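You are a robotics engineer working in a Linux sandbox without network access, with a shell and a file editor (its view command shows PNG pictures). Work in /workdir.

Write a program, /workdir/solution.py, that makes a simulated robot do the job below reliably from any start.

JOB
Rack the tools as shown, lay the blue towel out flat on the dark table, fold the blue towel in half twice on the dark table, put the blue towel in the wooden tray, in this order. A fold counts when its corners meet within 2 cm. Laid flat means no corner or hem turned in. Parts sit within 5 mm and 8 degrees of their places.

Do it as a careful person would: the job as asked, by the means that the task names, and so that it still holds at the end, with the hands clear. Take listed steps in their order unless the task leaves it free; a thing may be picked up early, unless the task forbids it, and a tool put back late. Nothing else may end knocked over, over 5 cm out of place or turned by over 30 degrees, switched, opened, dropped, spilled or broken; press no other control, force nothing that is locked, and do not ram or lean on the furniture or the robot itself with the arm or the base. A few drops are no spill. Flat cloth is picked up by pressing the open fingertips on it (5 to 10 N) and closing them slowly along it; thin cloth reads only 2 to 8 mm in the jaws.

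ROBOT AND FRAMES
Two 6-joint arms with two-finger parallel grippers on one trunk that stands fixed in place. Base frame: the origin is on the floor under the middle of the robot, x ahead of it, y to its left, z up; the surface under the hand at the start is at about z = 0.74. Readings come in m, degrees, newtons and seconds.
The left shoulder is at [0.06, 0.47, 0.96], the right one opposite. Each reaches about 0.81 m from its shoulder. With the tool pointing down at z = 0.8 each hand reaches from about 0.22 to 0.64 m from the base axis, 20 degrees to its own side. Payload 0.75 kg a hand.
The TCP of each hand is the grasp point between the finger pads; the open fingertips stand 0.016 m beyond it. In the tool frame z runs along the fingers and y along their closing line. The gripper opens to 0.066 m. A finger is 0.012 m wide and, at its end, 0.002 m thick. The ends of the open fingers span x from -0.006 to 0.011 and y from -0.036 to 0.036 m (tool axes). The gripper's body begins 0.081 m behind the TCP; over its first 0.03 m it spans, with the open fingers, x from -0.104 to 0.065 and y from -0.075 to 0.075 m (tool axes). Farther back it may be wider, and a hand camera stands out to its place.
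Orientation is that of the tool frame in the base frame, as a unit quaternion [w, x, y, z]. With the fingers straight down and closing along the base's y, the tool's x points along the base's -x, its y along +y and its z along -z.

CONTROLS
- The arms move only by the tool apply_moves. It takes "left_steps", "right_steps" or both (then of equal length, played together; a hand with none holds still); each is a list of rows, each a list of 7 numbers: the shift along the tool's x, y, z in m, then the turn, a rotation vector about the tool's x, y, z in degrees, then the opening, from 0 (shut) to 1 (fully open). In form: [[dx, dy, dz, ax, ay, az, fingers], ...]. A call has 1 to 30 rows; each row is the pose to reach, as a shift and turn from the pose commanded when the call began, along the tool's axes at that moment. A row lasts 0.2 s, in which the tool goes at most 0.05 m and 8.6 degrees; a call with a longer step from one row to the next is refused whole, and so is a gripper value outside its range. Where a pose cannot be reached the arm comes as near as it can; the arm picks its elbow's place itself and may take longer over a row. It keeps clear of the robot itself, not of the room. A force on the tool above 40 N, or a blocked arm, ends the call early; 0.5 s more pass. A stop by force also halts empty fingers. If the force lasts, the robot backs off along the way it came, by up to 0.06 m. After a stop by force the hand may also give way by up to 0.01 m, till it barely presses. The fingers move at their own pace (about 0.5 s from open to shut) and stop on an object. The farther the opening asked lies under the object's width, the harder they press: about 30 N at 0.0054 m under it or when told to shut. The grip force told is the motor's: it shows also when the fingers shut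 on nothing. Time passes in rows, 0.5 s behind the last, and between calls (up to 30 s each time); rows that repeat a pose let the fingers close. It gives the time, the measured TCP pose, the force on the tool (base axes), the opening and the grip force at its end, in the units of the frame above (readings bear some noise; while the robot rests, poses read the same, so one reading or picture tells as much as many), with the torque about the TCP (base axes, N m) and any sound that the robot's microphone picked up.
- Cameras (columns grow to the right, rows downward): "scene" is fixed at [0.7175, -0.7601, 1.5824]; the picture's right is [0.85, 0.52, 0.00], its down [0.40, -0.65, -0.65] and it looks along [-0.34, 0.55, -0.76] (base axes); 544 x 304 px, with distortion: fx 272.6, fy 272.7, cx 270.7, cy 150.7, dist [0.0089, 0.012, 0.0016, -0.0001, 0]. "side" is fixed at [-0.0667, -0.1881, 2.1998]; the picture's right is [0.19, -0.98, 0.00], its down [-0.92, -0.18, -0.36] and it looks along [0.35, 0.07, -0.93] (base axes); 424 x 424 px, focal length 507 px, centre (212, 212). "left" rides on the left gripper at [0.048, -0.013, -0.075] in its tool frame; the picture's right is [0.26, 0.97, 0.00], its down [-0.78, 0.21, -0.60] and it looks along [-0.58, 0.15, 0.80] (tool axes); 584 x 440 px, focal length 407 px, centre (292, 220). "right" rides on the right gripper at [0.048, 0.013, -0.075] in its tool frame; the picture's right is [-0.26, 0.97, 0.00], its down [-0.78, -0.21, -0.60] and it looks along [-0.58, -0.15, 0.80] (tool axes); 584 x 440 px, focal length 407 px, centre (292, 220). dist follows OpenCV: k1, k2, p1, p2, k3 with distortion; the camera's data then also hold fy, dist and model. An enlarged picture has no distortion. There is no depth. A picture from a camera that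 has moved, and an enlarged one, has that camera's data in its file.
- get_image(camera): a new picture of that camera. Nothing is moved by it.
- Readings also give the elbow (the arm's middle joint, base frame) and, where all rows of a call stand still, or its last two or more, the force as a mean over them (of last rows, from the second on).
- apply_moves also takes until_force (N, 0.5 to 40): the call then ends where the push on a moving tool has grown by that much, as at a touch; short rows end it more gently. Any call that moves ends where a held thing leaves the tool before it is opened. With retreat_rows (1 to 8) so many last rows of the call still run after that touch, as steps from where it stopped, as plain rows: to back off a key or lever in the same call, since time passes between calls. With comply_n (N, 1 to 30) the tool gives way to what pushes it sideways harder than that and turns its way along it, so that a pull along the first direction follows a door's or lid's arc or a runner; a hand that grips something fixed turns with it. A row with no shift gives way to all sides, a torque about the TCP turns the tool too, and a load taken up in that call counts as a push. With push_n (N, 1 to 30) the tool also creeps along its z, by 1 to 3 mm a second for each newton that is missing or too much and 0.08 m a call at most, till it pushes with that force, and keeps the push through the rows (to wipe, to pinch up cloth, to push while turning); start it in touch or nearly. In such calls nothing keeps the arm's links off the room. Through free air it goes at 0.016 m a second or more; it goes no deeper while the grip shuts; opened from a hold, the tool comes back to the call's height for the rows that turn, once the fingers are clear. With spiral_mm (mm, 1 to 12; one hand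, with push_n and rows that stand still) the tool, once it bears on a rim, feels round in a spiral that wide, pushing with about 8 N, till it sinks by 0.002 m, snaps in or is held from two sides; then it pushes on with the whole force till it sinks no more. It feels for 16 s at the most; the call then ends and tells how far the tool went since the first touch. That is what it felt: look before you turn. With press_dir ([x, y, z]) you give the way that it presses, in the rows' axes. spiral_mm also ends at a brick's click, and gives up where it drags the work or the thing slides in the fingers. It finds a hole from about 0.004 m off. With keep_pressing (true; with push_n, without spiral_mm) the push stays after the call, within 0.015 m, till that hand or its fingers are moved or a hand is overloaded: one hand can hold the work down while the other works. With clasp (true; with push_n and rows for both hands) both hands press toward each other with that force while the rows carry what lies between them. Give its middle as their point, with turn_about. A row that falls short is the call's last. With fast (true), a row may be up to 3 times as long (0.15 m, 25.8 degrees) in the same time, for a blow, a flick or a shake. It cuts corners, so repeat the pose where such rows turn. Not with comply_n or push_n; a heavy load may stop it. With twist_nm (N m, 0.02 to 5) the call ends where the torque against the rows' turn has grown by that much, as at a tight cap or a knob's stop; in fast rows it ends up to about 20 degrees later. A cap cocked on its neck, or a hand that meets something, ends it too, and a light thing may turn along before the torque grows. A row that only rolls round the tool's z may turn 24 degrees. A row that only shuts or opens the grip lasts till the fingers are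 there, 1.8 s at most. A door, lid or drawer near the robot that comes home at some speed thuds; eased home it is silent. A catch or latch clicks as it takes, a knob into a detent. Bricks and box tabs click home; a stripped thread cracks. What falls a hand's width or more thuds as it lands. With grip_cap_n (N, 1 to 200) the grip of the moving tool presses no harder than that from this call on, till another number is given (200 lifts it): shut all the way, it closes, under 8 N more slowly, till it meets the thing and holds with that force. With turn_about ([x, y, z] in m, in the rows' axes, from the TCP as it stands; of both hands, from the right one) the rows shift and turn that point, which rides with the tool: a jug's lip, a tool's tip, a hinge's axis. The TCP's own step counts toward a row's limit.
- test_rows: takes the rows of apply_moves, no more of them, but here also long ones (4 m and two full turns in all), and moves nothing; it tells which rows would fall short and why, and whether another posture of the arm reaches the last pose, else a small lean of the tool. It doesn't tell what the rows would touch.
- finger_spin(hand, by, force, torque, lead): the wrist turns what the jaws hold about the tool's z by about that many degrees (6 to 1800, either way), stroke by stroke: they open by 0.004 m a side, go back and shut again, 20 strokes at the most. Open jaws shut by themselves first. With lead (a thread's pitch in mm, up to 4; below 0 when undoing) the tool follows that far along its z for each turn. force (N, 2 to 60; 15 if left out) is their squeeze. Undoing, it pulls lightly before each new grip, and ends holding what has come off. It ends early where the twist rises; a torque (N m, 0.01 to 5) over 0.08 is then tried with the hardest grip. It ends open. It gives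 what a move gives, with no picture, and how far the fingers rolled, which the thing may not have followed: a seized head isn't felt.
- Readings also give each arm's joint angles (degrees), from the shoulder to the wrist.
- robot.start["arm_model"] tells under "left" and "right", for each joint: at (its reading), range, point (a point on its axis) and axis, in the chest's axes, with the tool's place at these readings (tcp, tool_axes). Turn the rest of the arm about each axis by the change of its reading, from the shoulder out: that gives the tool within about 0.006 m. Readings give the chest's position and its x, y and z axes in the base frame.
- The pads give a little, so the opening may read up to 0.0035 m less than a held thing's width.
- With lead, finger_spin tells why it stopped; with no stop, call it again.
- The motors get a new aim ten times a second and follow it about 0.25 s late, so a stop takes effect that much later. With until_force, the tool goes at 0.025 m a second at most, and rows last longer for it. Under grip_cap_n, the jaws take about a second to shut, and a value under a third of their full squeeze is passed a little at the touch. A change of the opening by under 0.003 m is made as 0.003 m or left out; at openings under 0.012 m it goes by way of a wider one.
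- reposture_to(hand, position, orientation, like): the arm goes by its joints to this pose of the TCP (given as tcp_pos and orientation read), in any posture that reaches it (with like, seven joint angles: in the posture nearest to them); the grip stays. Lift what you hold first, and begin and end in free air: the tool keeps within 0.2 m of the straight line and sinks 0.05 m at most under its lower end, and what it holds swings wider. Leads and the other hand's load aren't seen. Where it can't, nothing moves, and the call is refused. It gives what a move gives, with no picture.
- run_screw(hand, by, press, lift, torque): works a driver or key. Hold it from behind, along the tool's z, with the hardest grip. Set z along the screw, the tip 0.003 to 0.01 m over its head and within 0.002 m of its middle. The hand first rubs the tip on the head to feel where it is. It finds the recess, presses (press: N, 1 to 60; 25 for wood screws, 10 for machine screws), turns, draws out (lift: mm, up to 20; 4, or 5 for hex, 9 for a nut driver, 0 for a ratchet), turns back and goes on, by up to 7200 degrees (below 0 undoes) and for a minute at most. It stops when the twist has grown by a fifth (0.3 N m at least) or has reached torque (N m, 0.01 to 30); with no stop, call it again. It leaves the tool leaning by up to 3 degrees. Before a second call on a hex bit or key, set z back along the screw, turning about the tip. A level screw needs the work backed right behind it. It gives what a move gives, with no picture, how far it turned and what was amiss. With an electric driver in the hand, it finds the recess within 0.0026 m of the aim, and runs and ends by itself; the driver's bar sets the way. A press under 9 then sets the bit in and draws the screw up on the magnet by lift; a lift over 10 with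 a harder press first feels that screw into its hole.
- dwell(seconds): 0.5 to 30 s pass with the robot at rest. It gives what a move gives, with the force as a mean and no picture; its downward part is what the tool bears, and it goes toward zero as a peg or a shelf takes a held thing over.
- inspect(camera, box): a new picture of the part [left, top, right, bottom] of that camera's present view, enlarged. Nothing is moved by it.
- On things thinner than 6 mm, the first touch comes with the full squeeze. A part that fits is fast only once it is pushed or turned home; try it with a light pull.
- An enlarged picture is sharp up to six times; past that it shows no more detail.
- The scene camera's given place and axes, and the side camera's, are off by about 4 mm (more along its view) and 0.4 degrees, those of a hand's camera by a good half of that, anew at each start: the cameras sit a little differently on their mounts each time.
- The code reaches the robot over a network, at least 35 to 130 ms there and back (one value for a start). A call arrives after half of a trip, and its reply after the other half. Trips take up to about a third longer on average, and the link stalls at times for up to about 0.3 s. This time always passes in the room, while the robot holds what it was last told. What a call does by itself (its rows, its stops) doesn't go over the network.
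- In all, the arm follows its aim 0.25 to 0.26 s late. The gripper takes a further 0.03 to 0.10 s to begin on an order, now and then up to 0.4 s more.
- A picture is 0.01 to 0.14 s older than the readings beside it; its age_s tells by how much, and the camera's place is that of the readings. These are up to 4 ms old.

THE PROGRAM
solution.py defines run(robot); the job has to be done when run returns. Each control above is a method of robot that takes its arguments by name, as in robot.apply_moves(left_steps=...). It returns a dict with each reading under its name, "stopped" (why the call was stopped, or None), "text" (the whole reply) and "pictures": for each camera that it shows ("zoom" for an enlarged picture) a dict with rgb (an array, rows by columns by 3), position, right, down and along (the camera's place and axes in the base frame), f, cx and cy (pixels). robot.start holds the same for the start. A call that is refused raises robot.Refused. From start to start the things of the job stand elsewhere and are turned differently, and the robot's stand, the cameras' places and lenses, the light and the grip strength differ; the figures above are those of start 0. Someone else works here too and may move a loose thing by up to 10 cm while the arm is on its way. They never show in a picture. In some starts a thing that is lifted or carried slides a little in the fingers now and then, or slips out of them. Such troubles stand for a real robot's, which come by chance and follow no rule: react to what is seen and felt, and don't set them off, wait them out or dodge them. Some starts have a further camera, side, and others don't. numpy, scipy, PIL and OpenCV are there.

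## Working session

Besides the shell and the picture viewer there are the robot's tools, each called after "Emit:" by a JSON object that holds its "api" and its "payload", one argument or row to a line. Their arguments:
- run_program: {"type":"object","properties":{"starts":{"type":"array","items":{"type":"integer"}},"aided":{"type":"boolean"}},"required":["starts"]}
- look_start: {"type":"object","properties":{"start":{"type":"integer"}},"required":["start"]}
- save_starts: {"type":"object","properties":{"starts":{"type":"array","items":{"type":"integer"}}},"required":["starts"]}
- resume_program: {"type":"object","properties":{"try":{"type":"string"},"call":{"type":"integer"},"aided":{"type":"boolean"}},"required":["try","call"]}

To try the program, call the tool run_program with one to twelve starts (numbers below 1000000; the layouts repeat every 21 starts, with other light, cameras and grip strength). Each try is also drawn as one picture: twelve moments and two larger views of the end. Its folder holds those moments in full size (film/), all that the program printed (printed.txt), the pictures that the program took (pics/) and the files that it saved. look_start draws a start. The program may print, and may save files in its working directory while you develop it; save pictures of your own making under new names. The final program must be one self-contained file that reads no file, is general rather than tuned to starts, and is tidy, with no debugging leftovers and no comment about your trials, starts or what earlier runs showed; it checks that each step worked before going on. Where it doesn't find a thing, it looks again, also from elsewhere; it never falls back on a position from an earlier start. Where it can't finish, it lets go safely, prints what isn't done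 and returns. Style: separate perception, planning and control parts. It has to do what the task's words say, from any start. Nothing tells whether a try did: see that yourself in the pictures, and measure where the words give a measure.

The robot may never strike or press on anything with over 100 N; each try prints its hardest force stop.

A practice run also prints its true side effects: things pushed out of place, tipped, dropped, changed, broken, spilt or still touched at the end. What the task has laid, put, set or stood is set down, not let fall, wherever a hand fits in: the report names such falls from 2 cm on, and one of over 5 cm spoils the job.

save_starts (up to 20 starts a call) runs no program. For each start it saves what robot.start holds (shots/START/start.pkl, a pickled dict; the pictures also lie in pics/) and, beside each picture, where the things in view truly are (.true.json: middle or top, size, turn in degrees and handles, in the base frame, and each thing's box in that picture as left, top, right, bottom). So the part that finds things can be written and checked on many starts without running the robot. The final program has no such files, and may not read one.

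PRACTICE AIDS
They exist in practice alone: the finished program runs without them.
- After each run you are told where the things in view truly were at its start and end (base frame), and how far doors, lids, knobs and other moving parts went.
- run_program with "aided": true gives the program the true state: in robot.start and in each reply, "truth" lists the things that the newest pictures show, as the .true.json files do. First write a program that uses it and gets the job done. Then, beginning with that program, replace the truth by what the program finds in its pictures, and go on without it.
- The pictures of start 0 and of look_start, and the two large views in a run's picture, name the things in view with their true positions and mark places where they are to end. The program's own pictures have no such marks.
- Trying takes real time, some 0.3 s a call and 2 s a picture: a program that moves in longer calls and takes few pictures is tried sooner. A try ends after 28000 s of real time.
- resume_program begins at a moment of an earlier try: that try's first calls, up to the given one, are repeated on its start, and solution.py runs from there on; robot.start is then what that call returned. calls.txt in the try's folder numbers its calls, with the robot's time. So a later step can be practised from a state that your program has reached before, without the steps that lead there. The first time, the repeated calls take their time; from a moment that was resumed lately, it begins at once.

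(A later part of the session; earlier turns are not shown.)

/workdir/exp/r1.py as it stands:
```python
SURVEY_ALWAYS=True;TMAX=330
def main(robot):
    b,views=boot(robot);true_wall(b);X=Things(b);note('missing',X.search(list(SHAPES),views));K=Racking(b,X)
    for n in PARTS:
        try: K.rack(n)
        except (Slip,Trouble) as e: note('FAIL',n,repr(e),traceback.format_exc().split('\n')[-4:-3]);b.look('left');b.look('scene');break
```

Emit:
{"api": "run_program", "payload": {
  "starts": [0,2,4,7,11,20],
  "aided": true
}}

```text
start 0: the program ran to its end; ended at 215 s after 181 calls; force stops 0; side effects: none; picture: runs/034_start0/film.png
truly, at the start (base frame, m): tool stand middle [0.554, 0.269, 0.766], turned 87.0 degrees; small shaker middle [0.391, 0.386, 0.789], turned 84.0 degrees; copper jigger middle [0.427, 0.275, 0.776], turned -155.0 degrees; walnut muddler middle [0.436, 0.089, 0.816], turned 58.0 degrees; short bar spoon middle [0.296, 0.269, 0.757], turned -87.0 degrees; strainer top middle [0.337, 0.116, 0.764], turned -5.0 degrees; shaker cap middle [0.588, 0.047, 0.751], turned -72.0 degrees; blue towel middle [0.646, -0.452, 0.76], its own corners [[0.686, -0.499, 0.745], [0.738, -0.41, 0.745], [0.731, -0.408, 0.767], [0.584, -0.558, 0.741]], 22% lying open; dark table top [0.63, -0.1, 0.74], turned -90.0 degrees; wooden tray top [0.37, -0.467, 0.746], turned -88.0 degrees; spoon rest middle [0.296, 0.274, 0.748], turned -87.0 degrees; wooden tray middle [0.37, -0.467, 0.755], turned -88.0 degrees
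truly, at the end (base frame, m): tool stand middle [0.555, 0.269, 0.766], turned 87.0 degrees; small shaker middle [0.54, 0.21, 0.797], turned 74.0 degrees; copper jigger middle [0.542, 0.284, 0.784], turned 172.0 degrees; walnut muddler middle [0.546, 0.342, 0.824], turned 79.0 degrees; short bar spoon middle [0.589, 0.264, 0.785], turned 87.0 degrees; strainer top middle [0.54, 0.21, 0.862], turned 20.0 degrees; shaker cap middle [0.54, 0.21, 0.884], turned -68.0 degrees; blue towel middle [0.646, -0.452, 0.76], its own corners [[0.686, -0.499, 0.745], [0.738, -0.41, 0.745], [0.731, -0.408, 0.767], [0.584, -0.558, 0.741]], 22% lying open; dark table top [0.63, -0.1, 0.74], turned -90.0 degrees; wooden tray top [0.37, -0.467, 0.746], turned -88.0 degrees; leaflet middle [0.742, 0.242, 0.873], turned -87.0 degrees; spoon rest middle [0.296, 0.274, 0.748], turned -87.0 degrees; wooden tray middle [0.37, -0.467, 0.755], turned -88.0 degrees
wall 411 cpu 36

start 2: the program ran to its end; ended at 226 s after 180 calls; force stops 0; side effects: none; picture: runs/034_start2/film.png
truly, at the start (base frame, m): tool stand middle [0.589, 0.249, 0.766], turned -113.0 degrees; small shaker middle [0.44, 0.304, 0.789], turned 135.0 degrees; copper jigger middle [0.466, 0.459, 0.776], turned -173.0 degrees; walnut muddler middle [0.35, 0.191, 0.816], turned -20.0 degrees; short bar spoon middle [0.299, 0.247, 0.757], turned -93.0 degrees; strainer top middle [0.508, 0.047, 0.764], turned 6.0 degrees; shaker cap middle [0.437, 0.157, 0.751], turned 110.0 degrees; blue towel middle [0.65, -0.391, 0.762], its own corners [[0.666, -0.456, 0.746], [0.742, -0.375, 0.741], [0.663, -0.345, 0.794], [0.563, -0.472, 0.741]], 20% lying open; dark table top [0.63, -0.1,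 0.74], turned -90.0 degrees; wooden tray top [0.381, -0.457, 0.746], turned -86.0 degrees; spoon rest middle [0.299, 0.252, 0.748], turned -93.0 degrees; wooden tray middle [0.381, -0.457, 0.755], turned -86.0 degrees
truly, at the end (base frame, m): tool stand middle [0.589, 0.249, 0.766], turned -113.0 degrees; small shaker middle [0.626, 0.301, 0.797], turned 132.0 degrees; copper jigger middle [0.596, 0.233, 0.784], turned -142.0 degrees; walnut muddler middle [0.573, 0.178, 0.824], turned -4.0 degrees; short bar spoon middle [0.556, 0.268, 0.785], turned -113.0 degrees; strainer top middle [0.626, 0.301, 0.862], turned 33.0 degrees; shaker cap middle [0.632, 0.298, 0.89], turned -122.0 degrees; blue towel middle [0.65, -0.391, 0.762], its own corners [[0.666, -0.456, 0.746], [0.742, -0.375, 0.741], [0.663, -0.345, 0.794], [0.563, -0.472, 0.741]], 20% lying open; dark table top [0.63, -0.1, 0.74], turned -90.0 degrees; wooden tray top [0.381, -0.457, 0.746], turned -86.0 degrees; spoon rest middle [0.299, 0.252, 0.748], turned -93.0 degrees; leaflet middle [0.844, 0.204, 0.873], turned -90.0 degrees; wooden tray middle [0.381, -0.457, 0.755], turned -86.0 degrees
wall 404 cpu 36

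start 4: the program ran to its end; ended at 157 s after 121 calls; force stops 0; side effects: ts jigger is still touched; picture: runs/034_start4/film.png
truly, at the start (base frame, m): tool stand middle [0.583, 0.441, 0.766], turned 70.0 degrees; small shaker middle [0.453, 0.499, 0.789], turned -90.0 degrees; copper jigger middle [0.37, 0.49, 0.776], turned -103.0 degrees; walnut muddler middle [0.312, 0.558, 0.816], turned -27.0 degrees; short bar spoon middle [0.292, 0.31, 0.757], turned -90.0 degrees; strainer top middle [0.447, 0.381, 0.764], turned 92.0 degrees; shaker cap middle [0.551, 0.163, 0.751], turned 43.0 degrees; blue towel middle [0.629, -0.228, 0.762], its own corners [[0.642, -0.298, 0.748], [0.732, -0.254, 0.741], [0.711, -0.175, 0.741], [0.541, -0.28, 0.741]], 20% lying open; dark table top [0.63, 0.05, 0.74], turned -90.0 degrees; wooden tray top [0.367, -0.27, 0.746], turned -90.0 degrees; spoon rest middle [0.292, 0.315, 0.748], turned -90.0 degrees; wooden tray middle [0.367, -0.27, 0.755], turned -90.0 degrees
truly, at the end (base frame, m): tool stand middle [0.583, 0.441, 0.766], turned 70.0 degrees; small shaker middle [0.552, 0.387, 0.797], turned -104.0 degrees; copper jigger middle [0.37, 0.491, 0.776], turned -103.0 degrees; walnut muddler middle [0.312, 0.558, 0.816], turned -27.0 degrees; short bar spoon middle [0.292, 0.31, 0.757], turned -90.0 degrees; strainer top middle [0.552, 0.387, 0.862], turned 99.0 degrees; shaker cap middle [0.682, 0.521, 0.751], turned 63.0 degrees; blue towel middle [0.629, -0.228, 0.762], its own corners [[0.642, -0.298, 0.748], [0.732, -0.254, 0.741], [0.711, -0.175, 0.741], [0.541, -0.28, 0.741]], 20% lying open; dark table top [0.63, 0.05, 0.74], turned -90.0 degrees; wooden tray top [0.367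, -0.27, 0.746], turned -90.0 degrees; spoon rest middle [0.292, 0.315, 0.748], turned -90.0 degrees; wooden tray middle [0.367, -0.27, 0.755], turned -90.0 degrees
wall 293 cpu 40

start 7: the program ran to its end; ended at 149 s after 110 calls; force stops 1, the hardest at 40 N; side effects: ts tin is still touched; picture: runs/034_start7/film.png
truly, at the start (base frame, m): tool stand middle [0.589, 0.232, 0.766], turned 106.0 degrees; small shaker middle [0.436, 0.151, 0.789], turned -167.0 degrees; copper jigger middle [0.566, 0.514, 0.776], turned 152.0 degrees; walnut muddler middle [0.513, 0.417, 0.816], turned 57.0 degrees; short bar spoon middle [0.293, 0.318, 0.757], turned -91.0 degrees; strainer top middle [0.452, 0.247, 0.764], turned -67.0 degrees; shaker cap middle [0.357, 0.331, 0.751], turned 112.0 degrees; blue towel middle [0.653, -0.302, 0.76], its own corners [[0.707, -0.349, 0.742], [0.746, -0.25, 0.752], [0.662, -0.241, 0.781], [0.595, -0.405, 0.741]], 19% lying open; dark table top [0.63, 0.0, 0.74], turned -90.0 degrees; wooden tray top [0.38, -0.399, 0.746], turned -94.0 degrees; wooden tray middle [0.38, -0.399, 0.755], turned -94.0 degrees
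truly, at the end (base frame, m): tool stand middle [0.589, 0.232, 0.766], turned 106.0 degrees; small shaker middle [0.568, 0.52, 0.863], turned -116.0 degrees; copper jigger middle [0.568, 0.515, 0.777], turned 152.0 degrees; walnut muddler middle [0.513, 0.417, 0.816], turned 57.0 degrees; short bar spoon middle [0.293, 0.318, 0.757], turned -91.0 degrees; strainer top middle [0.617, -0.103, 0.764], turned -45.0 degrees; shaker cap middle [0.566, 0.519, 0.836], turned 120.0 degrees; blue towel middle [0.653, -0.302, 0.76], its own corners [[0.707, -0.349, 0.742], [0.746, -0.25, 0.752], [0.662, -0.241, 0.781], [0.595, -0.405, 0.741]], 19% lying open; dark table top [0.63, 0.0, 0.74], turned -90.0 degrees; wooden tray top [0.38, -0.399, 0.746], turned -94.0 degrees; wooden tray middle [0.38, -0.399, 0.755], turned -94.0 degrees; spoon rest middle [0.293, 0.323, 0.748], turned -91.0 degrees; leaflet middle [0.857, 0.196, 0.873], turned -96.0 degrees
wall 291 cpu 33

start 11: the program ran to its end; ended at 58 s after 31 calls; force stops 0; side effects: none; picture: runs/034_start11/film.png
truly, at the start (base frame, m): tool stand middle [0.63, 0.256, 0.766], turned -86.0 degrees; small shaker middle [0.442, 0.313, 0.789], turned -179.0 degrees; copper jigger middle [0.428, 0.407, 0.776], turned 2.0 degrees; walnut muddler middle [0.371, 0.3, 0.816], turned -21.0 degrees; short bar spoon middle [0.306, 0.135, 0.757], turned -79.0 degrees; strainer top middle [0.561, 0.088, 0.764], turned -101.0 degrees; shaker cap middle [0.399, -0.039, 0.751], turned -79.0 degrees; blue towel middle [0.638, -0.424, 0.759], its own corners [[0.643, -0.479, 0.746], [0.736, -0.419, 0.742], [0.699, -0.394, 0.811], [0.582, -0.48, 0.741]], 21% lying open; dark table top [0.63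, -0.1, 0.74], turned -90.0 degrees; wooden tray top [0.382, -0.433, 0.746], turned -91.0 degrees; spoon rest middle [0.305, 0.14, 0.748], turned -79.0 degrees; wooden tray middle [0.382, -0.433, 0.755], turned -91.0 degrees
truly, at the end (base frame, m): tool stand middle [0.63, 0.256, 0.766], turned -86.0 degrees; small shaker middle [0.402, 0.345, 0.789], turned -176.0 degrees; copper jigger middle [0.428, 0.407, 0.776], turned 2.0 degrees; walnut muddler middle [0.371, 0.3, 0.816], turned -21.0 degrees; short bar spoon middle [0.306, 0.135, 0.757], turned -79.0 degrees; strainer top middle [0.561, 0.088, 0.764], turned -101.0 degrees; shaker cap middle [0.399, -0.039, 0.751], turned -79.0 degrees; blue towel middle [0.638, -0.424, 0.759], its own corners [[0.643, -0.479, 0.746], [0.736, -0.419, 0.742], [0.699, -0.394, 0.811], [0.582, -0.48, 0.741]], 21% lying open; dark table top [0.63, -0.1, 0.74], turned -90.0 degrees; wooden tray top [0.382, -0.433, 0.746], turned -91.0 degrees; spoon rest middle [0.305, 0.14, 0.748], turned -79.0 degrees; wooden tray middle [0.382, -0.433, 0.755], turned -91.0 degrees; leaflet middle [0.831, 0.234, 0.873], turned -82.0 degrees
wall 157 cpu 30

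start 20: the program ran to its end; ended at 229 s after 180 calls; force stops 0; side effects: none; picture: runs/034_start20/film.png
truly, at the start (base frame, m): tool stand middle [0.569, 0.347, 0.766], turned -171.0 degrees; small shaker middle [0.508, 0.536, 0.789], turned -36.0 degrees; copper jigger middle [0.378, 0.14, 0.776], turned -75.0 degrees; walnut muddler middle [0.37, 0.255, 0.816], turned -172.0 degrees; short bar spoon middle [0.299, 0.321, 0.757], turned -95.0 degrees; strainer top middle [0.39, 0.436, 0.764], turned -120.0 degrees; shaker cap middle [0.475, 0.107, 0.751], turned -107.0 degrees; blue towel middle [0.619, -0.326, 0.76], its own corners [[0.639, -0.394, 0.744], [0.725, -0.347, 0.741], [0.67, -0.313, 0.788], [0.501, -0.377, 0.741]], 22% lying open; dark table top [0.63, 0.0, 0.74], turned -90.0 degrees; wooden tray top [0.381, -0.374, 0.746], turned -93.0 degrees; spoon rest middle [0.299, 0.326, 0.748], turned -95.0 degrees; wooden tray middle [0.381, -0.374, 0.755], turned -93.0 degrees
truly, at the end (base frame, m): tool stand middle [0.569, 0.347, 0.766], turned -171.0 degrees; small shaker middle [0.638, 0.365, 0.798], turned -23.0 degrees; copper jigger middle [0.558, 0.335, 0.784], turned -49.0 degrees; walnut muddler middle [0.501, 0.324, 0.824], turned -152.0 degrees; short bar spoon middle [0.55, 0.383, 0.805], turned -172.0 degrees; strainer top middle [0.739, 0.214, 0.764], turned -98.0 degrees; shaker cap middle [0.747, 0.264, 0.751], turned -23.0 degrees; blue towel middle [0.619, -0.326, 0.76], its own corners [[0.639, -0.394, 0.744], [0.725, -0.347, 0.741], [0.67, -0.313, 0.788], [0.501, -0.377, 0.741]], 22% lying open; dark table top [0.63, 0.0, 0.74], turned -90.0 degrees; wooden tray top [0.381, -0.374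, 0.746], turned -93.0 degrees; spoon rest middle [0.299, 0.326, 0.748], turned -95.0 degrees; leaflet middle [0.871, 0.263, 0.873], turned -90.0 degrees; wooden tray middle [0.381, -0.374, 0.755], turned -93.0 degrees
wall 401 cpu 35
```

```bash
cd /workdir && wc -l src/*.py exp/dev*.py exp/r1.py && cat src/q_rack.py src/i_rack_plan.py
```

```text
   284 src/a_geometry.py
   216 src/b_views.py
   103 src/c_things.py
   151 src/d_thing_sight.py
   211 src/e_towel_sight.py
   161 src/g_planning.py
   125 src/h_towel_plan.py
    99 src/i_rack_plan.py
   208 src/m_control.py
    81 src/p_survey.py
   119 src/q_rack.py
   390 src/r_towel.py
    54 exp/dev.py
     8 exp/dev2.py
    61 exp/dev3.py
     6 exp/r1.py
  2277 total
# ======================================================================================
# Control: racking the tools
# ======================================================================================

class Racking:
    """Brings the parts to their seats one by one."""

    def __init__(self, body, things):
        self.body, self.arms, self.planners = body, body.arms, body.planners
        self.things, self.poses = things, things.poses
        self.racked = []

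    def holds(self, hand, name):
        return abs(self.arms[hand].width - PARTS[name].width) < 0.005

    def hover(self, hand, tool, height, opening, name):
        goal = self.body.models[hand].inverse(raised(tool, height))
        self.body.travel({hand: goal}, hold=2, grips={hand: opening}, gap=0.02)

    def sight(self, name, view, shift):
        """Note the standing thing's place afresh from this view."""
        found = align_standing(SHAPES[name], self.poses[name], [view], shift)
        note('sight', name, round(found.fit, 2), (found.pose.p - self.poses[name].p) * 1e3)  #DEV
        if found.fit < LEAST_FIT[name]:
            raise Slip
        self.things.put(name, found.pose)

    def pick(self, name, move):
        """Take the part from where it stands, and lift it."""
        hand, part, opening = move.hand, PARTS[name], opening_for(name, 0.010)

        def grasp():
            return tool_for(name, self.poses[name], move.held, move.pick_spin)

        self.hover(hand, grasp(), HOVER + 0.01, opening, name)
        self.sight(name, self.body.look(hand), 0.004)
        self.body.settle({hand: raised(grasp(), 0.028)})
        self.sight(name, self.body.look(hand), 0.002)
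        for height in (0.022, 0.010, 0.0):
            self.body.settle({hand: raised(grasp(), height)})
            miss(self.body, hand, raised(grasp(), height))  #DEV
        self.body.set_grips({hand: part.width + 0.002}, grip_cap_n=NO_CAP)
        self.body.set_grips({hand: 0.0})
        show(self.body, hand, 'gripped')  #DEV
        if not self.holds(hand, name):
            raise Slip
        held = relative(self.arms[hand].pose, self.poses[name])
        self.things.forget(name)
        self.body.lift([hand], HOVER + 0.015)
        return Pose(held.p + [0.0, -(held.p + held.R @ part.pivot)[1], 0.0], held.R)

    def in_hand(self, name, hand, held, view):
        """How the part lies in the fingers now."""
        if not self.holds(hand, name):
            raise Slip
        grip = within(view.tool, Pose(held.p + held.R @ PARTS[name].pivot, np.eye(3)))
        found = align(SHAPES[name], within(view.tool, held), [view], (0.0015, 0.0005, 0.0015, 1.0, 2.0, 1.0), grip)
        now = relative(view.tool, found.pose)
        note('held %.2f' % found.fit, (now.p + now.R @ PARTS[name].pivot - held.p - held.R @ PARTS[name].pivot) * 1e3, to_rotvec(now.R @ held.R.T).round(1), told(self.body, name, found.pose))  #DEV
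        return now if found.fit > 0.4 and name != "spoon" else held

    def follow_stand(self, view, covering):
        """Note the stand's place afresh, with what is in it; covering has the poses of further parts in the way."""
        for name, pose in [(name, self.poses[name]) for name in self.racked] + list(covering.items()):
            view.hide(pose.p + SHAPES[name].edges[:, :3] @ pose.R.T, 3)
        before = self.poses["stand"]
        found = align_standing(SHAPES["stand"], before, [view], 0.002)
        note('stand %.2f' % found.fit, (found.pose.p - before.p) * 1e3, told(self.body, 'stand', found.pose))  #DEV
        if found.fit > LEAST_FIT["stand"]:
            for name in ["stand"] + self.racked:
                self.things.put(name, within(found.pose, relative(before, self.poses[name])))

    def place(self, name, hand, held):
        """Bring the held part over its seat, and down into it."""
        part, arm, planner = PARTS[name], self.arms[hand], self.planners[hand]
        spin, cost = placing_spin(planner, name, seat_of(name, self.poses), held)
        planner.load = load_of(name, held)

        def over(height):
            return raised(tool_for(name, seat_of(name, self.poses), held, spin), part.depth + height)

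        self.hover(hand, over(0.0), 0.035, 0.0, name)
        planner.load = np.zeros((0, 4))
        for height in (0.014, 0.005):
            view = self.body.look(hand)
            held = self.in_hand(name, hand, held, view)
            self.follow_stand(view, {name: within(view.tool, held)})
            self.body.settle({hand: over(height)})
            miss(self.body, hand, over(height))  #DEV
        self.body.settle({hand: over(0.002)})
        miss(self.body, hand, over(0.002))  #DEV
        self.body.look(hand); note('above', told(self.body, name, within(arm.pose, held)))  #DEV
        for force in (5.0, 5.0) + (15.0, 25.0) * part.clicks:
            self.body.press([hand], force, 6)
            miss(self.body, hand, over(-part.depth))  #DEV
        self.body.look(hand); note('in', told(self.body, name, within(arm.pose, held)))  #DEV
        self.body.set_grips({hand: opening_for(name, 0.004)})
        self.body.lift([hand], HOVER + 0.01, hold=2)

    def check(self, name, hand):
        seat = seat_of(name, self.poses)
        view = self.body.look(hand)
        found = align_standing(SHAPES[name], seat, [view], 0.002)
        note('check %.2f' % found.fit, (found.pose.p - seat.p) * 1e3, told(self.body, name, found.pose), 'SEAT', seated(self.body, name))  #DEV
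        self.things.put(name, found.pose)
        self.racked.append(name)
        self.follow_stand(view, {})

    def rack(self, name):
        move = plan_move(self.planners, name, self.poses[name], seat_of(name, self.poses))
        if move is None:
            raise Trouble("the %s cannot be brought to its place" % name)
        note('== RACK', name, move.hand, move.pick_spin, move.place_spin, round(move.cost, 1))  #DEV
        held = self.pick(name, move)
        held = self.in_hand(name, move.hand, held, self.body.look(move.hand))
        self.place(name, move.hand, held)
        self.check(name, move.hand)


# ======================================================================================
# Planning: taking and placing the tools
# ======================================================================================

# How a part is held: its pivot (own frame) lies on the tool's z, so far beyond the TCP. It may turn about the free axis.
# It ends on its support, with its origin so high over that one's, after going down by the depth from where it first fits in.
Part = namedtuple("Part", "pivot beyond width free_axis support height depth clicks")
PARTS = {  # in the leaflet's order
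    "shaker": Part((0.0, 0.0, 0.093), 0.0, 0.060, 2, "stand", HOLE_FLOOR, STAND_TOP - HOLE_FLOOR, False),
    "strainer": Part((0.0, 0.0, 0.0425), 0.009, 0.031, 2, "shaker", 0.089, 0.009, True),
    "cap": Part((0.0, 0.0, 0.0135), 0.009, 0.035, 2, "strainer", 0.034, 0.014, True),
    "jigger": Part((0.0, 0.0, 0.069), 0.0, 0.043, 2, "stand", HOLE_FLOOR, STAND_TOP - HOLE_FLOOR, False),
    "muddler": Part((0.0, 0.0, 0.137), 0.0, 0.025, 2, "stand", HOLE_FLOOR, STAND_TOP - HOLE_FLOOR, False),
    "spoon": Part((-0.005, 0.0, SHAFT_Z), 0.011, SHAFT_WIDTH, 0, "stand", FORK_SADDLE - REST_TOP, FORK_TOP - FORK_SADDLE, False),
}
STACK = ("stand", "shaker", "strainer", "cap")
HOVER = 0.045

Move = namedtuple("Move", "hand held pick_spin place_spin cost")


def within(outer, inner):
    """A pose given in the frame of another, in the base frame."""
    return Pose(outer.p + outer.R @ inner.p, outer.R @ inner.R)


def relative(outer, pose):
    return Pose((pose.p - outer.p) @ outer.R, outer.R.T @ pose.R)


def seat_of(name, poses):
    """Where the part is to end, given where its support is."""
    part = PARTS[name]
    support = poses[part.support]
    place = HOLES[name][:2] if name in HOLES else (0.0, FORK_Y if name == "spoon" else 0.0)
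    return within(support, Pose(at_height(place, part.height), np.eye(3)))


def opening_for(name, spare):
    return min(PARTS[name].width + 2 * spare, MAX_OPENING)


def tool_for(name, pose, held, spin):
    """The tool pose at which the part, held so, has this pose but for the spin about its free axis."""
    part = PARTS[name]
    R = pose.R @ turn(part.free_axis, spin) @ held.R.T
    return Pose(pose.p + pose.R @ part.pivot - R @ (held.p + held.R @ part.pivot), R)


def load_of(name, held):
    """Balls in the tool frame that cover the held part."""
    shape = SHAPES[name]
    if PARTS[name].free_axis == 2:
        balls = np.array([(0.0, 0.0, z, shape.radius_at(z) + 0.003) for z in np.linspace(0.008, shape.height - 0.008, 6)])
    else:
        balls = np.array([(x, 0.0, SHAFT_Z, 0.012) for x in np.linspace(-0.085, 0.085, 9)])
    return np.column_stack([held.p + balls[:, :3] @ held.R.T, balls[:, 3]])


def ways_to_hold(name):
    """Poses that the part may have in the tool frame, each with a cost."""
    part = PARTS[name]
    for tilt, flip in product(np.arange(-24.0, 55.0, 6.0), (0.0,) if part.free_axis == 2 else (0.0, 180.0)):
        R = attitude(flip, tilt).T
        yield Pose(part.beyond * UP - R @ part.pivot, R), abs(tilt) / 20


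def best_spin(planner, name, pose, held, spare, rise, ignore):
    """The spin at which the hand has most room and ease at the pose and up to so high over it, and its cost."""
    spins = np.arange(-180.0, 180.0, 7.5) if PARTS[name].free_axis == 2 else np.arange(-24.0, 25.0, 4.0)
    tools = tool_for(name, pose, held, spins)
    q, ease = planner.usable(Pose(tools.p + np.linspace(0.0, rise, 3)[:, None, None] * UP, np.broadcast_to(tools.R, (3,) + tools.R.shape)))
    gap = planner.clearance(q, opening_for(name, spare), ignore, touch_table=True, other=False).min(0)
    ease = ease.min(0)
    cost = (np.maximum(0.02 - gap, 0.0) / 0.008) ** 2 + 0.15 * np.maximum(12.0 - ease, 0.0) + np.abs(q[0, :, 5]) / 200
    cost += np.abs(spins) / 10 * (PARTS[name].free_axis != 2) + np.where((gap < 0.002) | (ease < 0.0), np.inf, 0.0)
    return spins[np.argmin(cost)], cost.min()


def below(name):
    """The part and what it is stacked on: the hand comes close to these by design."""
    return STACK[1:STACK.index(name) + 1] if name in STACK else (name,)


def placing_spin(planner, name, seat, held):
    return best_spin(planner, name, seat, held, 0.004, PARTS[name].depth + 0.02, below(name))


def plan_move(planners, name, start, seat):
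    """The best way for one hand to bring the part from its start to the seat; None if there is none."""
    moves = []
    for (hand, planner), (held, cost) in product(planners.items(), ways_to_hold(name)):
        place_spin, placing = placing_spin(planner, name, seat, held)
        if np.isfinite(placing):
            pick_spin, picking = best_spin(planner, name, start, held, 0.010, HOVER, below(name))
            moves.append(Move(hand, held, pick_spin, place_spin, cost + placing + picking))
    return min((move for move in moves if np.isfinite(move.cost)), key=lambda move: move.cost, default=None)
```

```bash
cd /workdir && cat src/m_control.py src/p_survey.py exp/r1.py
```

```text
# ======================================================================================
# Control: moving the arms
# ======================================================================================

NO_CAP = 200.0  # the grip cap that leaves the full squeeze


class Arm:
    """What is known of one arm: its model, the joint angles last commanded and the latest readings."""

    def __init__(self, hand, start):
        self.hand = hand
        self.model = ArmModel(hand, start)
        self.take_readings(start)
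        self.command = self.joints
        self.command_known = True
        self.grip = self.width

    def take_readings(self, reply):
        w, x, y, z = reply[self.hand + "_orientation"]
        self.read = Pose(np.array(reply[self.hand + "_tcp_pos"]), Rotation.from_quat([x, y, z, w]).as_matrix())
        self.angles = [float(angle) for angle in reply[self.hand + "_joint angles"]]
        self.force = np.array(reply.get(self.hand + "_mean force", reply[self.hand + "_force"]))
        self.width = reply[self.hand + "_gripper_width"]
        self.squeeze = reply[self.hand + "_finger_force"]

    @property
    def joints(self):
        return self.model.true_joints(self.read, self.angles)

    @property
    def command(self):
        """The true joint angles that the arm would have without the sag and friction of its joints."""
        return self._sent + self.model.errors[:6]

    @command.setter
    def command(self, q):
        self._sent = q - self.model.errors[:6]

    @property
    def pose(self):
        """Where the tool truly is."""
        return self.model.forward(self.joints)

    @property
    def aim(self):
        return self.model.forward(self.command)

    @property
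    def fingertip(self):
        return self.pose.p + self.pose.R @ FINGERTIP

    def allowing_for_lag(self, target):
        """The aim that brings the tool to the target if it keeps its present lag."""
        pose, aim = self.pose, self.aim
        return Pose(target.p + aim.p - pose.p, aim.R @ pose.R.T @ target.R)

    def rows(self, path, grips):
        p, R = self.model.forward(self._sent)
        poses = self.model.forward(path - self.model.errors[:6])
        shifts, turns = (poses.p - p) @ R, to_rotvec(R.T @ poses.R)
        return np.column_stack([shifts, turns, np.clip(grips / MAX_OPENING, 0.0, 1.0)]).tolist()


def eased(count):
    """Fractions of a way for so many rows, with a gentle start and end."""
    speed = np.minimum(np.minimum(np.arange(count) + 1, count - np.arange(count)), 2.5)
    return np.cumsum(speed) / speed.sum()


def resampled(path, fractions):
    return np.stack([np.interp(fractions, np.linspace(0.0, 1.0, len(path)), column) for column in path.T], -1)


class Body:
    """Both arms and the cameras. All poses and angles are true ones; the readings' errors are dealt with here."""

    ROW_TIME = 0.2

    def __init__(self, robot):
        self.robot = robot
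        self.room = Room()
        self.arms = {hand: Arm(hand, robot.start) for hand in HANDS}
        self.models = {hand: arm.model for hand, arm in self.arms.items()}
        self.planners = {hand: Planner(self.arms[hand], self.arms[OTHER[hand]], self.room) for hand in HANDS}
        self.fixed_cameras = [name for name in robot.start["pictures"] if name not in HANDS]
        self.reply = robot.start

    def _call(self, name, **arguments):
        self.reply = getattr(self.robot, name)(**arguments)
        for arm in self.arms.values():
            arm.take_readings(self.reply)

    def look(self, camera):
        """A new view, with the robot's own parts marked as blocked."""
        picture = self.robot.get_image(camera=camera)["pictures"][camera]
        view = View(picture, self.models[camera], self.arms[camera].width) if camera in HANDS else View(picture)
        for hand, arm in self.arms.items():
            if hand != camera:
                view.hide_balls(*arm.model.balls(arm.joints, arm.width))
        return view

    def wait(self, seconds):
        self._call("dwell", seconds=seconds)

    def play(self, rows, grips=None, **how):
        """Run rows of joint angles, the same number for each hand. Returns whether all of them were run."""
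        count = len(next(iter(rows.values())))
        grips = {hand: np.broadcast_to((grips or {}).get(hand, self.arms[hand].grip), count) for hand in rows}
        for part in np.array_split(np.arange(count), -(-count // 30)):
            steps = {hand + "_steps": self.arms[hand].rows(rows[hand][part], grips[hand][part]) for hand in rows}
            self._call("apply_moves", **steps, **how)
            cut_short = bool(self.reply["stopped"]) or any("out of reach" in key for key in self.reply)
            for hand in rows:
                arm = self.arms[hand]
                arm.grip, arm.command = float(grips[hand][part[-1]]), rows[hand][part[-1]]
                if cut_short:
                    arm.command, arm.command_known = arm.joints, False
                elif "push_n" in how:
                    aim = arm.aim
                    way = aim.R @ how.get("press_dir", (0.0, 0.0, 1.0))
                    crept = way * ((arm.pose.p - aim.p) @ way + 0.003)
                    arm.command, arm.command_known = arm.model.inverse(Pose(aim.p + crept, aim.R)), False
            if cut_short:
                return False
        return True

    def follow(self, paths, speed=0.2, hold=0, grips=None, **how):
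        """Lead the hands along their paths in step, at this speed at the most, and stay for some rows."""
        fine = np.linspace(0.0, 1.0, 129)
        costs = np.full(128, 1e-4)
        for hand, path in paths.items():
            q = resampled(path, fine)
            p, R = self.models[hand].forward(q)
            costs = np.max([costs, length(np.diff(p, axis=0)) / (speed * self.ROW_TIME), np.abs(np.diff(q, axis=0)).max(1) / 12.0,
                            length(to_rotvec(np.swapaxes(R[:-1], 1, 2) @ R[1:])) / 7.8], 0)
        count = int(np.ceil(costs.sum()))
        while np.diff(eased(count), prepend=0.0).max() * costs.sum() > 1.0:
            count += 1
        stations = np.interp(np.append(eased(count), [1.0] * hold) * costs.sum(), np.append(0.0, np.cumsum(costs)), fine)
        return self.play({hand: resampled(path, stations) for hand, path in paths.items()}, grips, **how)

    def glide(self, goals, speed=0.2, hold=0, grips=None):
        """Go straight to these postures."""
        paths = {hand: self.models[hand].glide(self.arms[hand].command, goal) for hand, goal in goals.items()}
        return self.follow(paths, speed, hold, grips)

    def travel(self, goals, speed=0.2, hold=0, grips=None, gap=0.03, **how):
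        """Go to these postures by free routes; both arms at once if they keep clear of each other that way."""
        for hand in goals:
            self.regain_command(hand)
        if len(goals) == 2:
            paths = {hand: self.planners[hand].route(goal, gap, other=False, **how) for hand, goal in goals.items()}
            apart = [self.planners["left"].clearance(paths["left"], other=other, **how) for other in (paths["right"], False)]
            if (apart[0] >= np.minimum(apart[1], min(apart[0][0], apart[0][-1], 0.03))).all():
                return self.follow(paths, speed, hold, grips)
        order = sorted(goals, key=lambda hand: -self.planners[hand].clearance(goals[hand], **how))
        return all([self.follow({hand: self.planners[hand].route(goals[hand], gap, **how)}, speed, hold, grips) for hand in order])

    def shift(self, aims, speed=0.1, hold=0, grips=None, **how):
        """Move the aims straight to poses nearby."""
        paths = {hand: self.models[hand].straight(self.arms[hand].command, aim) for hand, aim in aims.items()}
        for hand, path in paths.items():
            if np.abs(np.diff(path, axis=0)).max() > 20.0:
                paths[hand] = self.models[hand].glide(self.arms[hand].command, path[-1])
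        return self.follow(paths, speed, hold, grips, **how)

    def lift(self, hands, height, speed=0.1, **how):
        """Raise the hands by this height, or by as much of it as their joints allow."""
        aims = {}
        for hand in hands:
            arm = self.arms[hand]
            ease = arm.model.ease(arm.model.straight(arm.command, raised(arm.aim, height)))
            aims[hand] = raised(arm.aim, height * np.cumprod(ease[1:] > min(ease[0], 0.0) - 1.0).mean())
        return self.shift(aims, speed, **how)

    def settle(self, targets, speed=0.08, **how):
        """Move so that the tools, not just their aims, come to the targets."""
        return self.shift({hand: self.arms[hand].allowing_for_lag(t) for hand, t in targets.items()}, speed, 1, **how)

    def set_grips(self, grips, rows=1, **how):
        """Open or shut the fingers evenly over so many rows, the arms at rest."""
        t = np.arange(1, rows + 1) / rows
        ramps = {hand: self.arms[hand].grip + t * (grip - self.arms[hand].grip) for hand, grip in grips.items()}
        return self.play({hand: np.tile(self.arms[hand].command, (rows, 1)) for hand in grips}, ramps, **how)

    def pushing(self, hands, force, way=-UP):
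        """What a call needs to push with this force: one hand this way, two hands each along its fingers."""
        first, *others = hands
        return {"push_n": force} if others else {"push_n": force, "press_dir": (self.arms[first].aim.R.T @ way).tolist()}

    def press(self, hands, force, rows, way=-UP, **how):
        """Creep on till the tools push with that force."""
        return self.set_grips({hand: self.arms[hand].grip for hand in hands}, rows, **self.pushing(hands, force, way), **how)

    def regain_command(self, hand):
        """In free air, give the arm an absolute pose again after a call that ended at an unknown one."""
        arm = self.arms[hand]
        if not arm.command_known:
            pose = raised(arm.read, 0.008)
            x, y, z, w = Rotation.from_matrix(pose.R).as_quat()
            try:
                self._call("reposture_to", hand=hand, position=pose.p.tolist(), orientation=[w, x, y, z], like=arm.angles)
            except self.robot.Refused:
                return
            arm.command, arm.command_known = arm.model.inverse(pose) + arm.model.errors[:6], True


# ======================================================================================
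# Control: first look round
# ======================================================================================

# Views for the calibration and the first search: spot on the table (y toward the hand's own
# side), yaw (toward that side), pitch, distance and lean.
SURVEY = (((0.46, 0.06), -55.0, 32.0, 0.42, 0.0),
          ((0.47, 0.16), -100.0, 18.0, 0.38, 10.0),
          ((0.42, 0.36), -120.0, 12.0, 0.38, -10.0),
          ((0.58, 0.26), -25.0, 28.0, 0.40, 12.0),
          ((0.38, 0.22), -20.0, 2.0, 0.34, -12.0),
          ((0.45, 0.44), 35.0, 15.0, 0.38, 0.0),
          ((0.55, 0.46), 0.0, 26.0, 0.40, -12.0),
          ((0.38, 0.50), -15.0, 10.0, 0.42, 0.0),
          ((0.38, 0.48), -85.0, 10.0, 0.42, 0.0))


def survey(body):
    """Look over the table with both hands and calibrate the arms on those views."""
    views = []
    for (x, y), yaw, pitch, distance, lean in SURVEY:
        goals = {hand: model.inverse(model.looking_at((x, SIDE[hand] * y, TABLE_Z), SIDE[hand] * yaw, pitch, distance, SIDE[hand] * lean))
                 for hand, model in body.models.items()}
        body.glide(goals, hold=2, grips=dict.fromkeys(HANDS, MAX_OPENING))
        views += [body.look(hand) for hand in HANDS]
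    matches = calibrate(body.models, views)
    return views, matches


# Where on the table each thing is sought at first, as two corners, and the least fit by which it counts as seen.
TOOL_AREA = ((0.27, -0.15), (0.72, 0.66))
AREAS = dict(dict.fromkeys(SHAPES, TOOL_AREA), leaflet=((0.60, -0.20), (0.95, 0.60)), tray=((0.30, -0.65), (0.72, -0.05)))
LEAST_FIT = dict(dict.fromkeys(SHAPES, 0.5), stand=0.7, strainer=0.42)


class Things:
    """Where the rigid things are, as last seen; the room's solids follow."""

    def __init__(self, body):
        self.body, self.poses = body, {}

    def put(self, name, pose):
        self.poses[name] = pose
        self.body.room.solids[name] = solids_of(SHAPES[name], pose)

    def forget(self, name):
        self.poses.pop(name, None)
        self.body.room.solids.pop(name, None)

    def view_of(self, target, distance, pitch=15.0, avoid=(), hands=HANDS):
        """A view from the nearer hand that can take it, or None."""
        for hand in sorted(hands, key=lambda hand: length(target - self.body.models[hand].shoulder)):
            goal = self.body.planners[hand].viewpoint(target, distance, pitch, avoid=avoid)
            if goal is not None:
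                self.body.travel({hand: goal}, hold=2, grips={hand: MAX_OPENING})
                return self.body.look(hand)
        return None

    def seek(self, name, views, area):
        """Whether the views show the thing standing in that area; if so, its pose is noted."""
        taken = [solid for other, solids in self.body.room.solids.items() if other != name for solid in solids]
        found = find(SHAPES[name], views, *area, taken)
        note('seek', name, found and (round(found.fit, 2), found.pose.p))  #DEV
        if found is None or found.fit < LEAST_FIT[name]:
            return False
        self.put(name, found.pose)
        return True

    def search(self, names, views):
        """Find these things in the views, and look for the missing ones from further places. Returns those not found."""
        missing = [name for name in names if not self.seek(name, views, AREAS[name])]
        for pitch, along, out in product((25.0, 8.0), (0.75, 0.5, 0.25), (0.15, 0.7)):
            if not missing:
                break
            low, high = np.array(AREAS[missing[0]])
            view = self.view_of(at_height(low + (out, along) * (high - low), TABLE_Z), 0.36, pitch)
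            views = views + [view] * (view is not None)
            missing = [name for name in missing if not (view and any(self.seek(name, some, AREAS[name]) for some in ([view], views)))]
        return missing


SURVEY_ALWAYS=True;TMAX=330
def main(robot):
    b,views=boot(robot);true_wall(b);X=Things(b);note('missing',X.search(list(SHAPES),views));K=Racking(b,X)
    for n in PARTS:
        try: K.rack(n)
        except (Slip,Trouble) as e: note('FAIL',n,repr(e),traceback.format_exc().split('\n')[-4:-3]);b.look('left');b.look('scene');break
```

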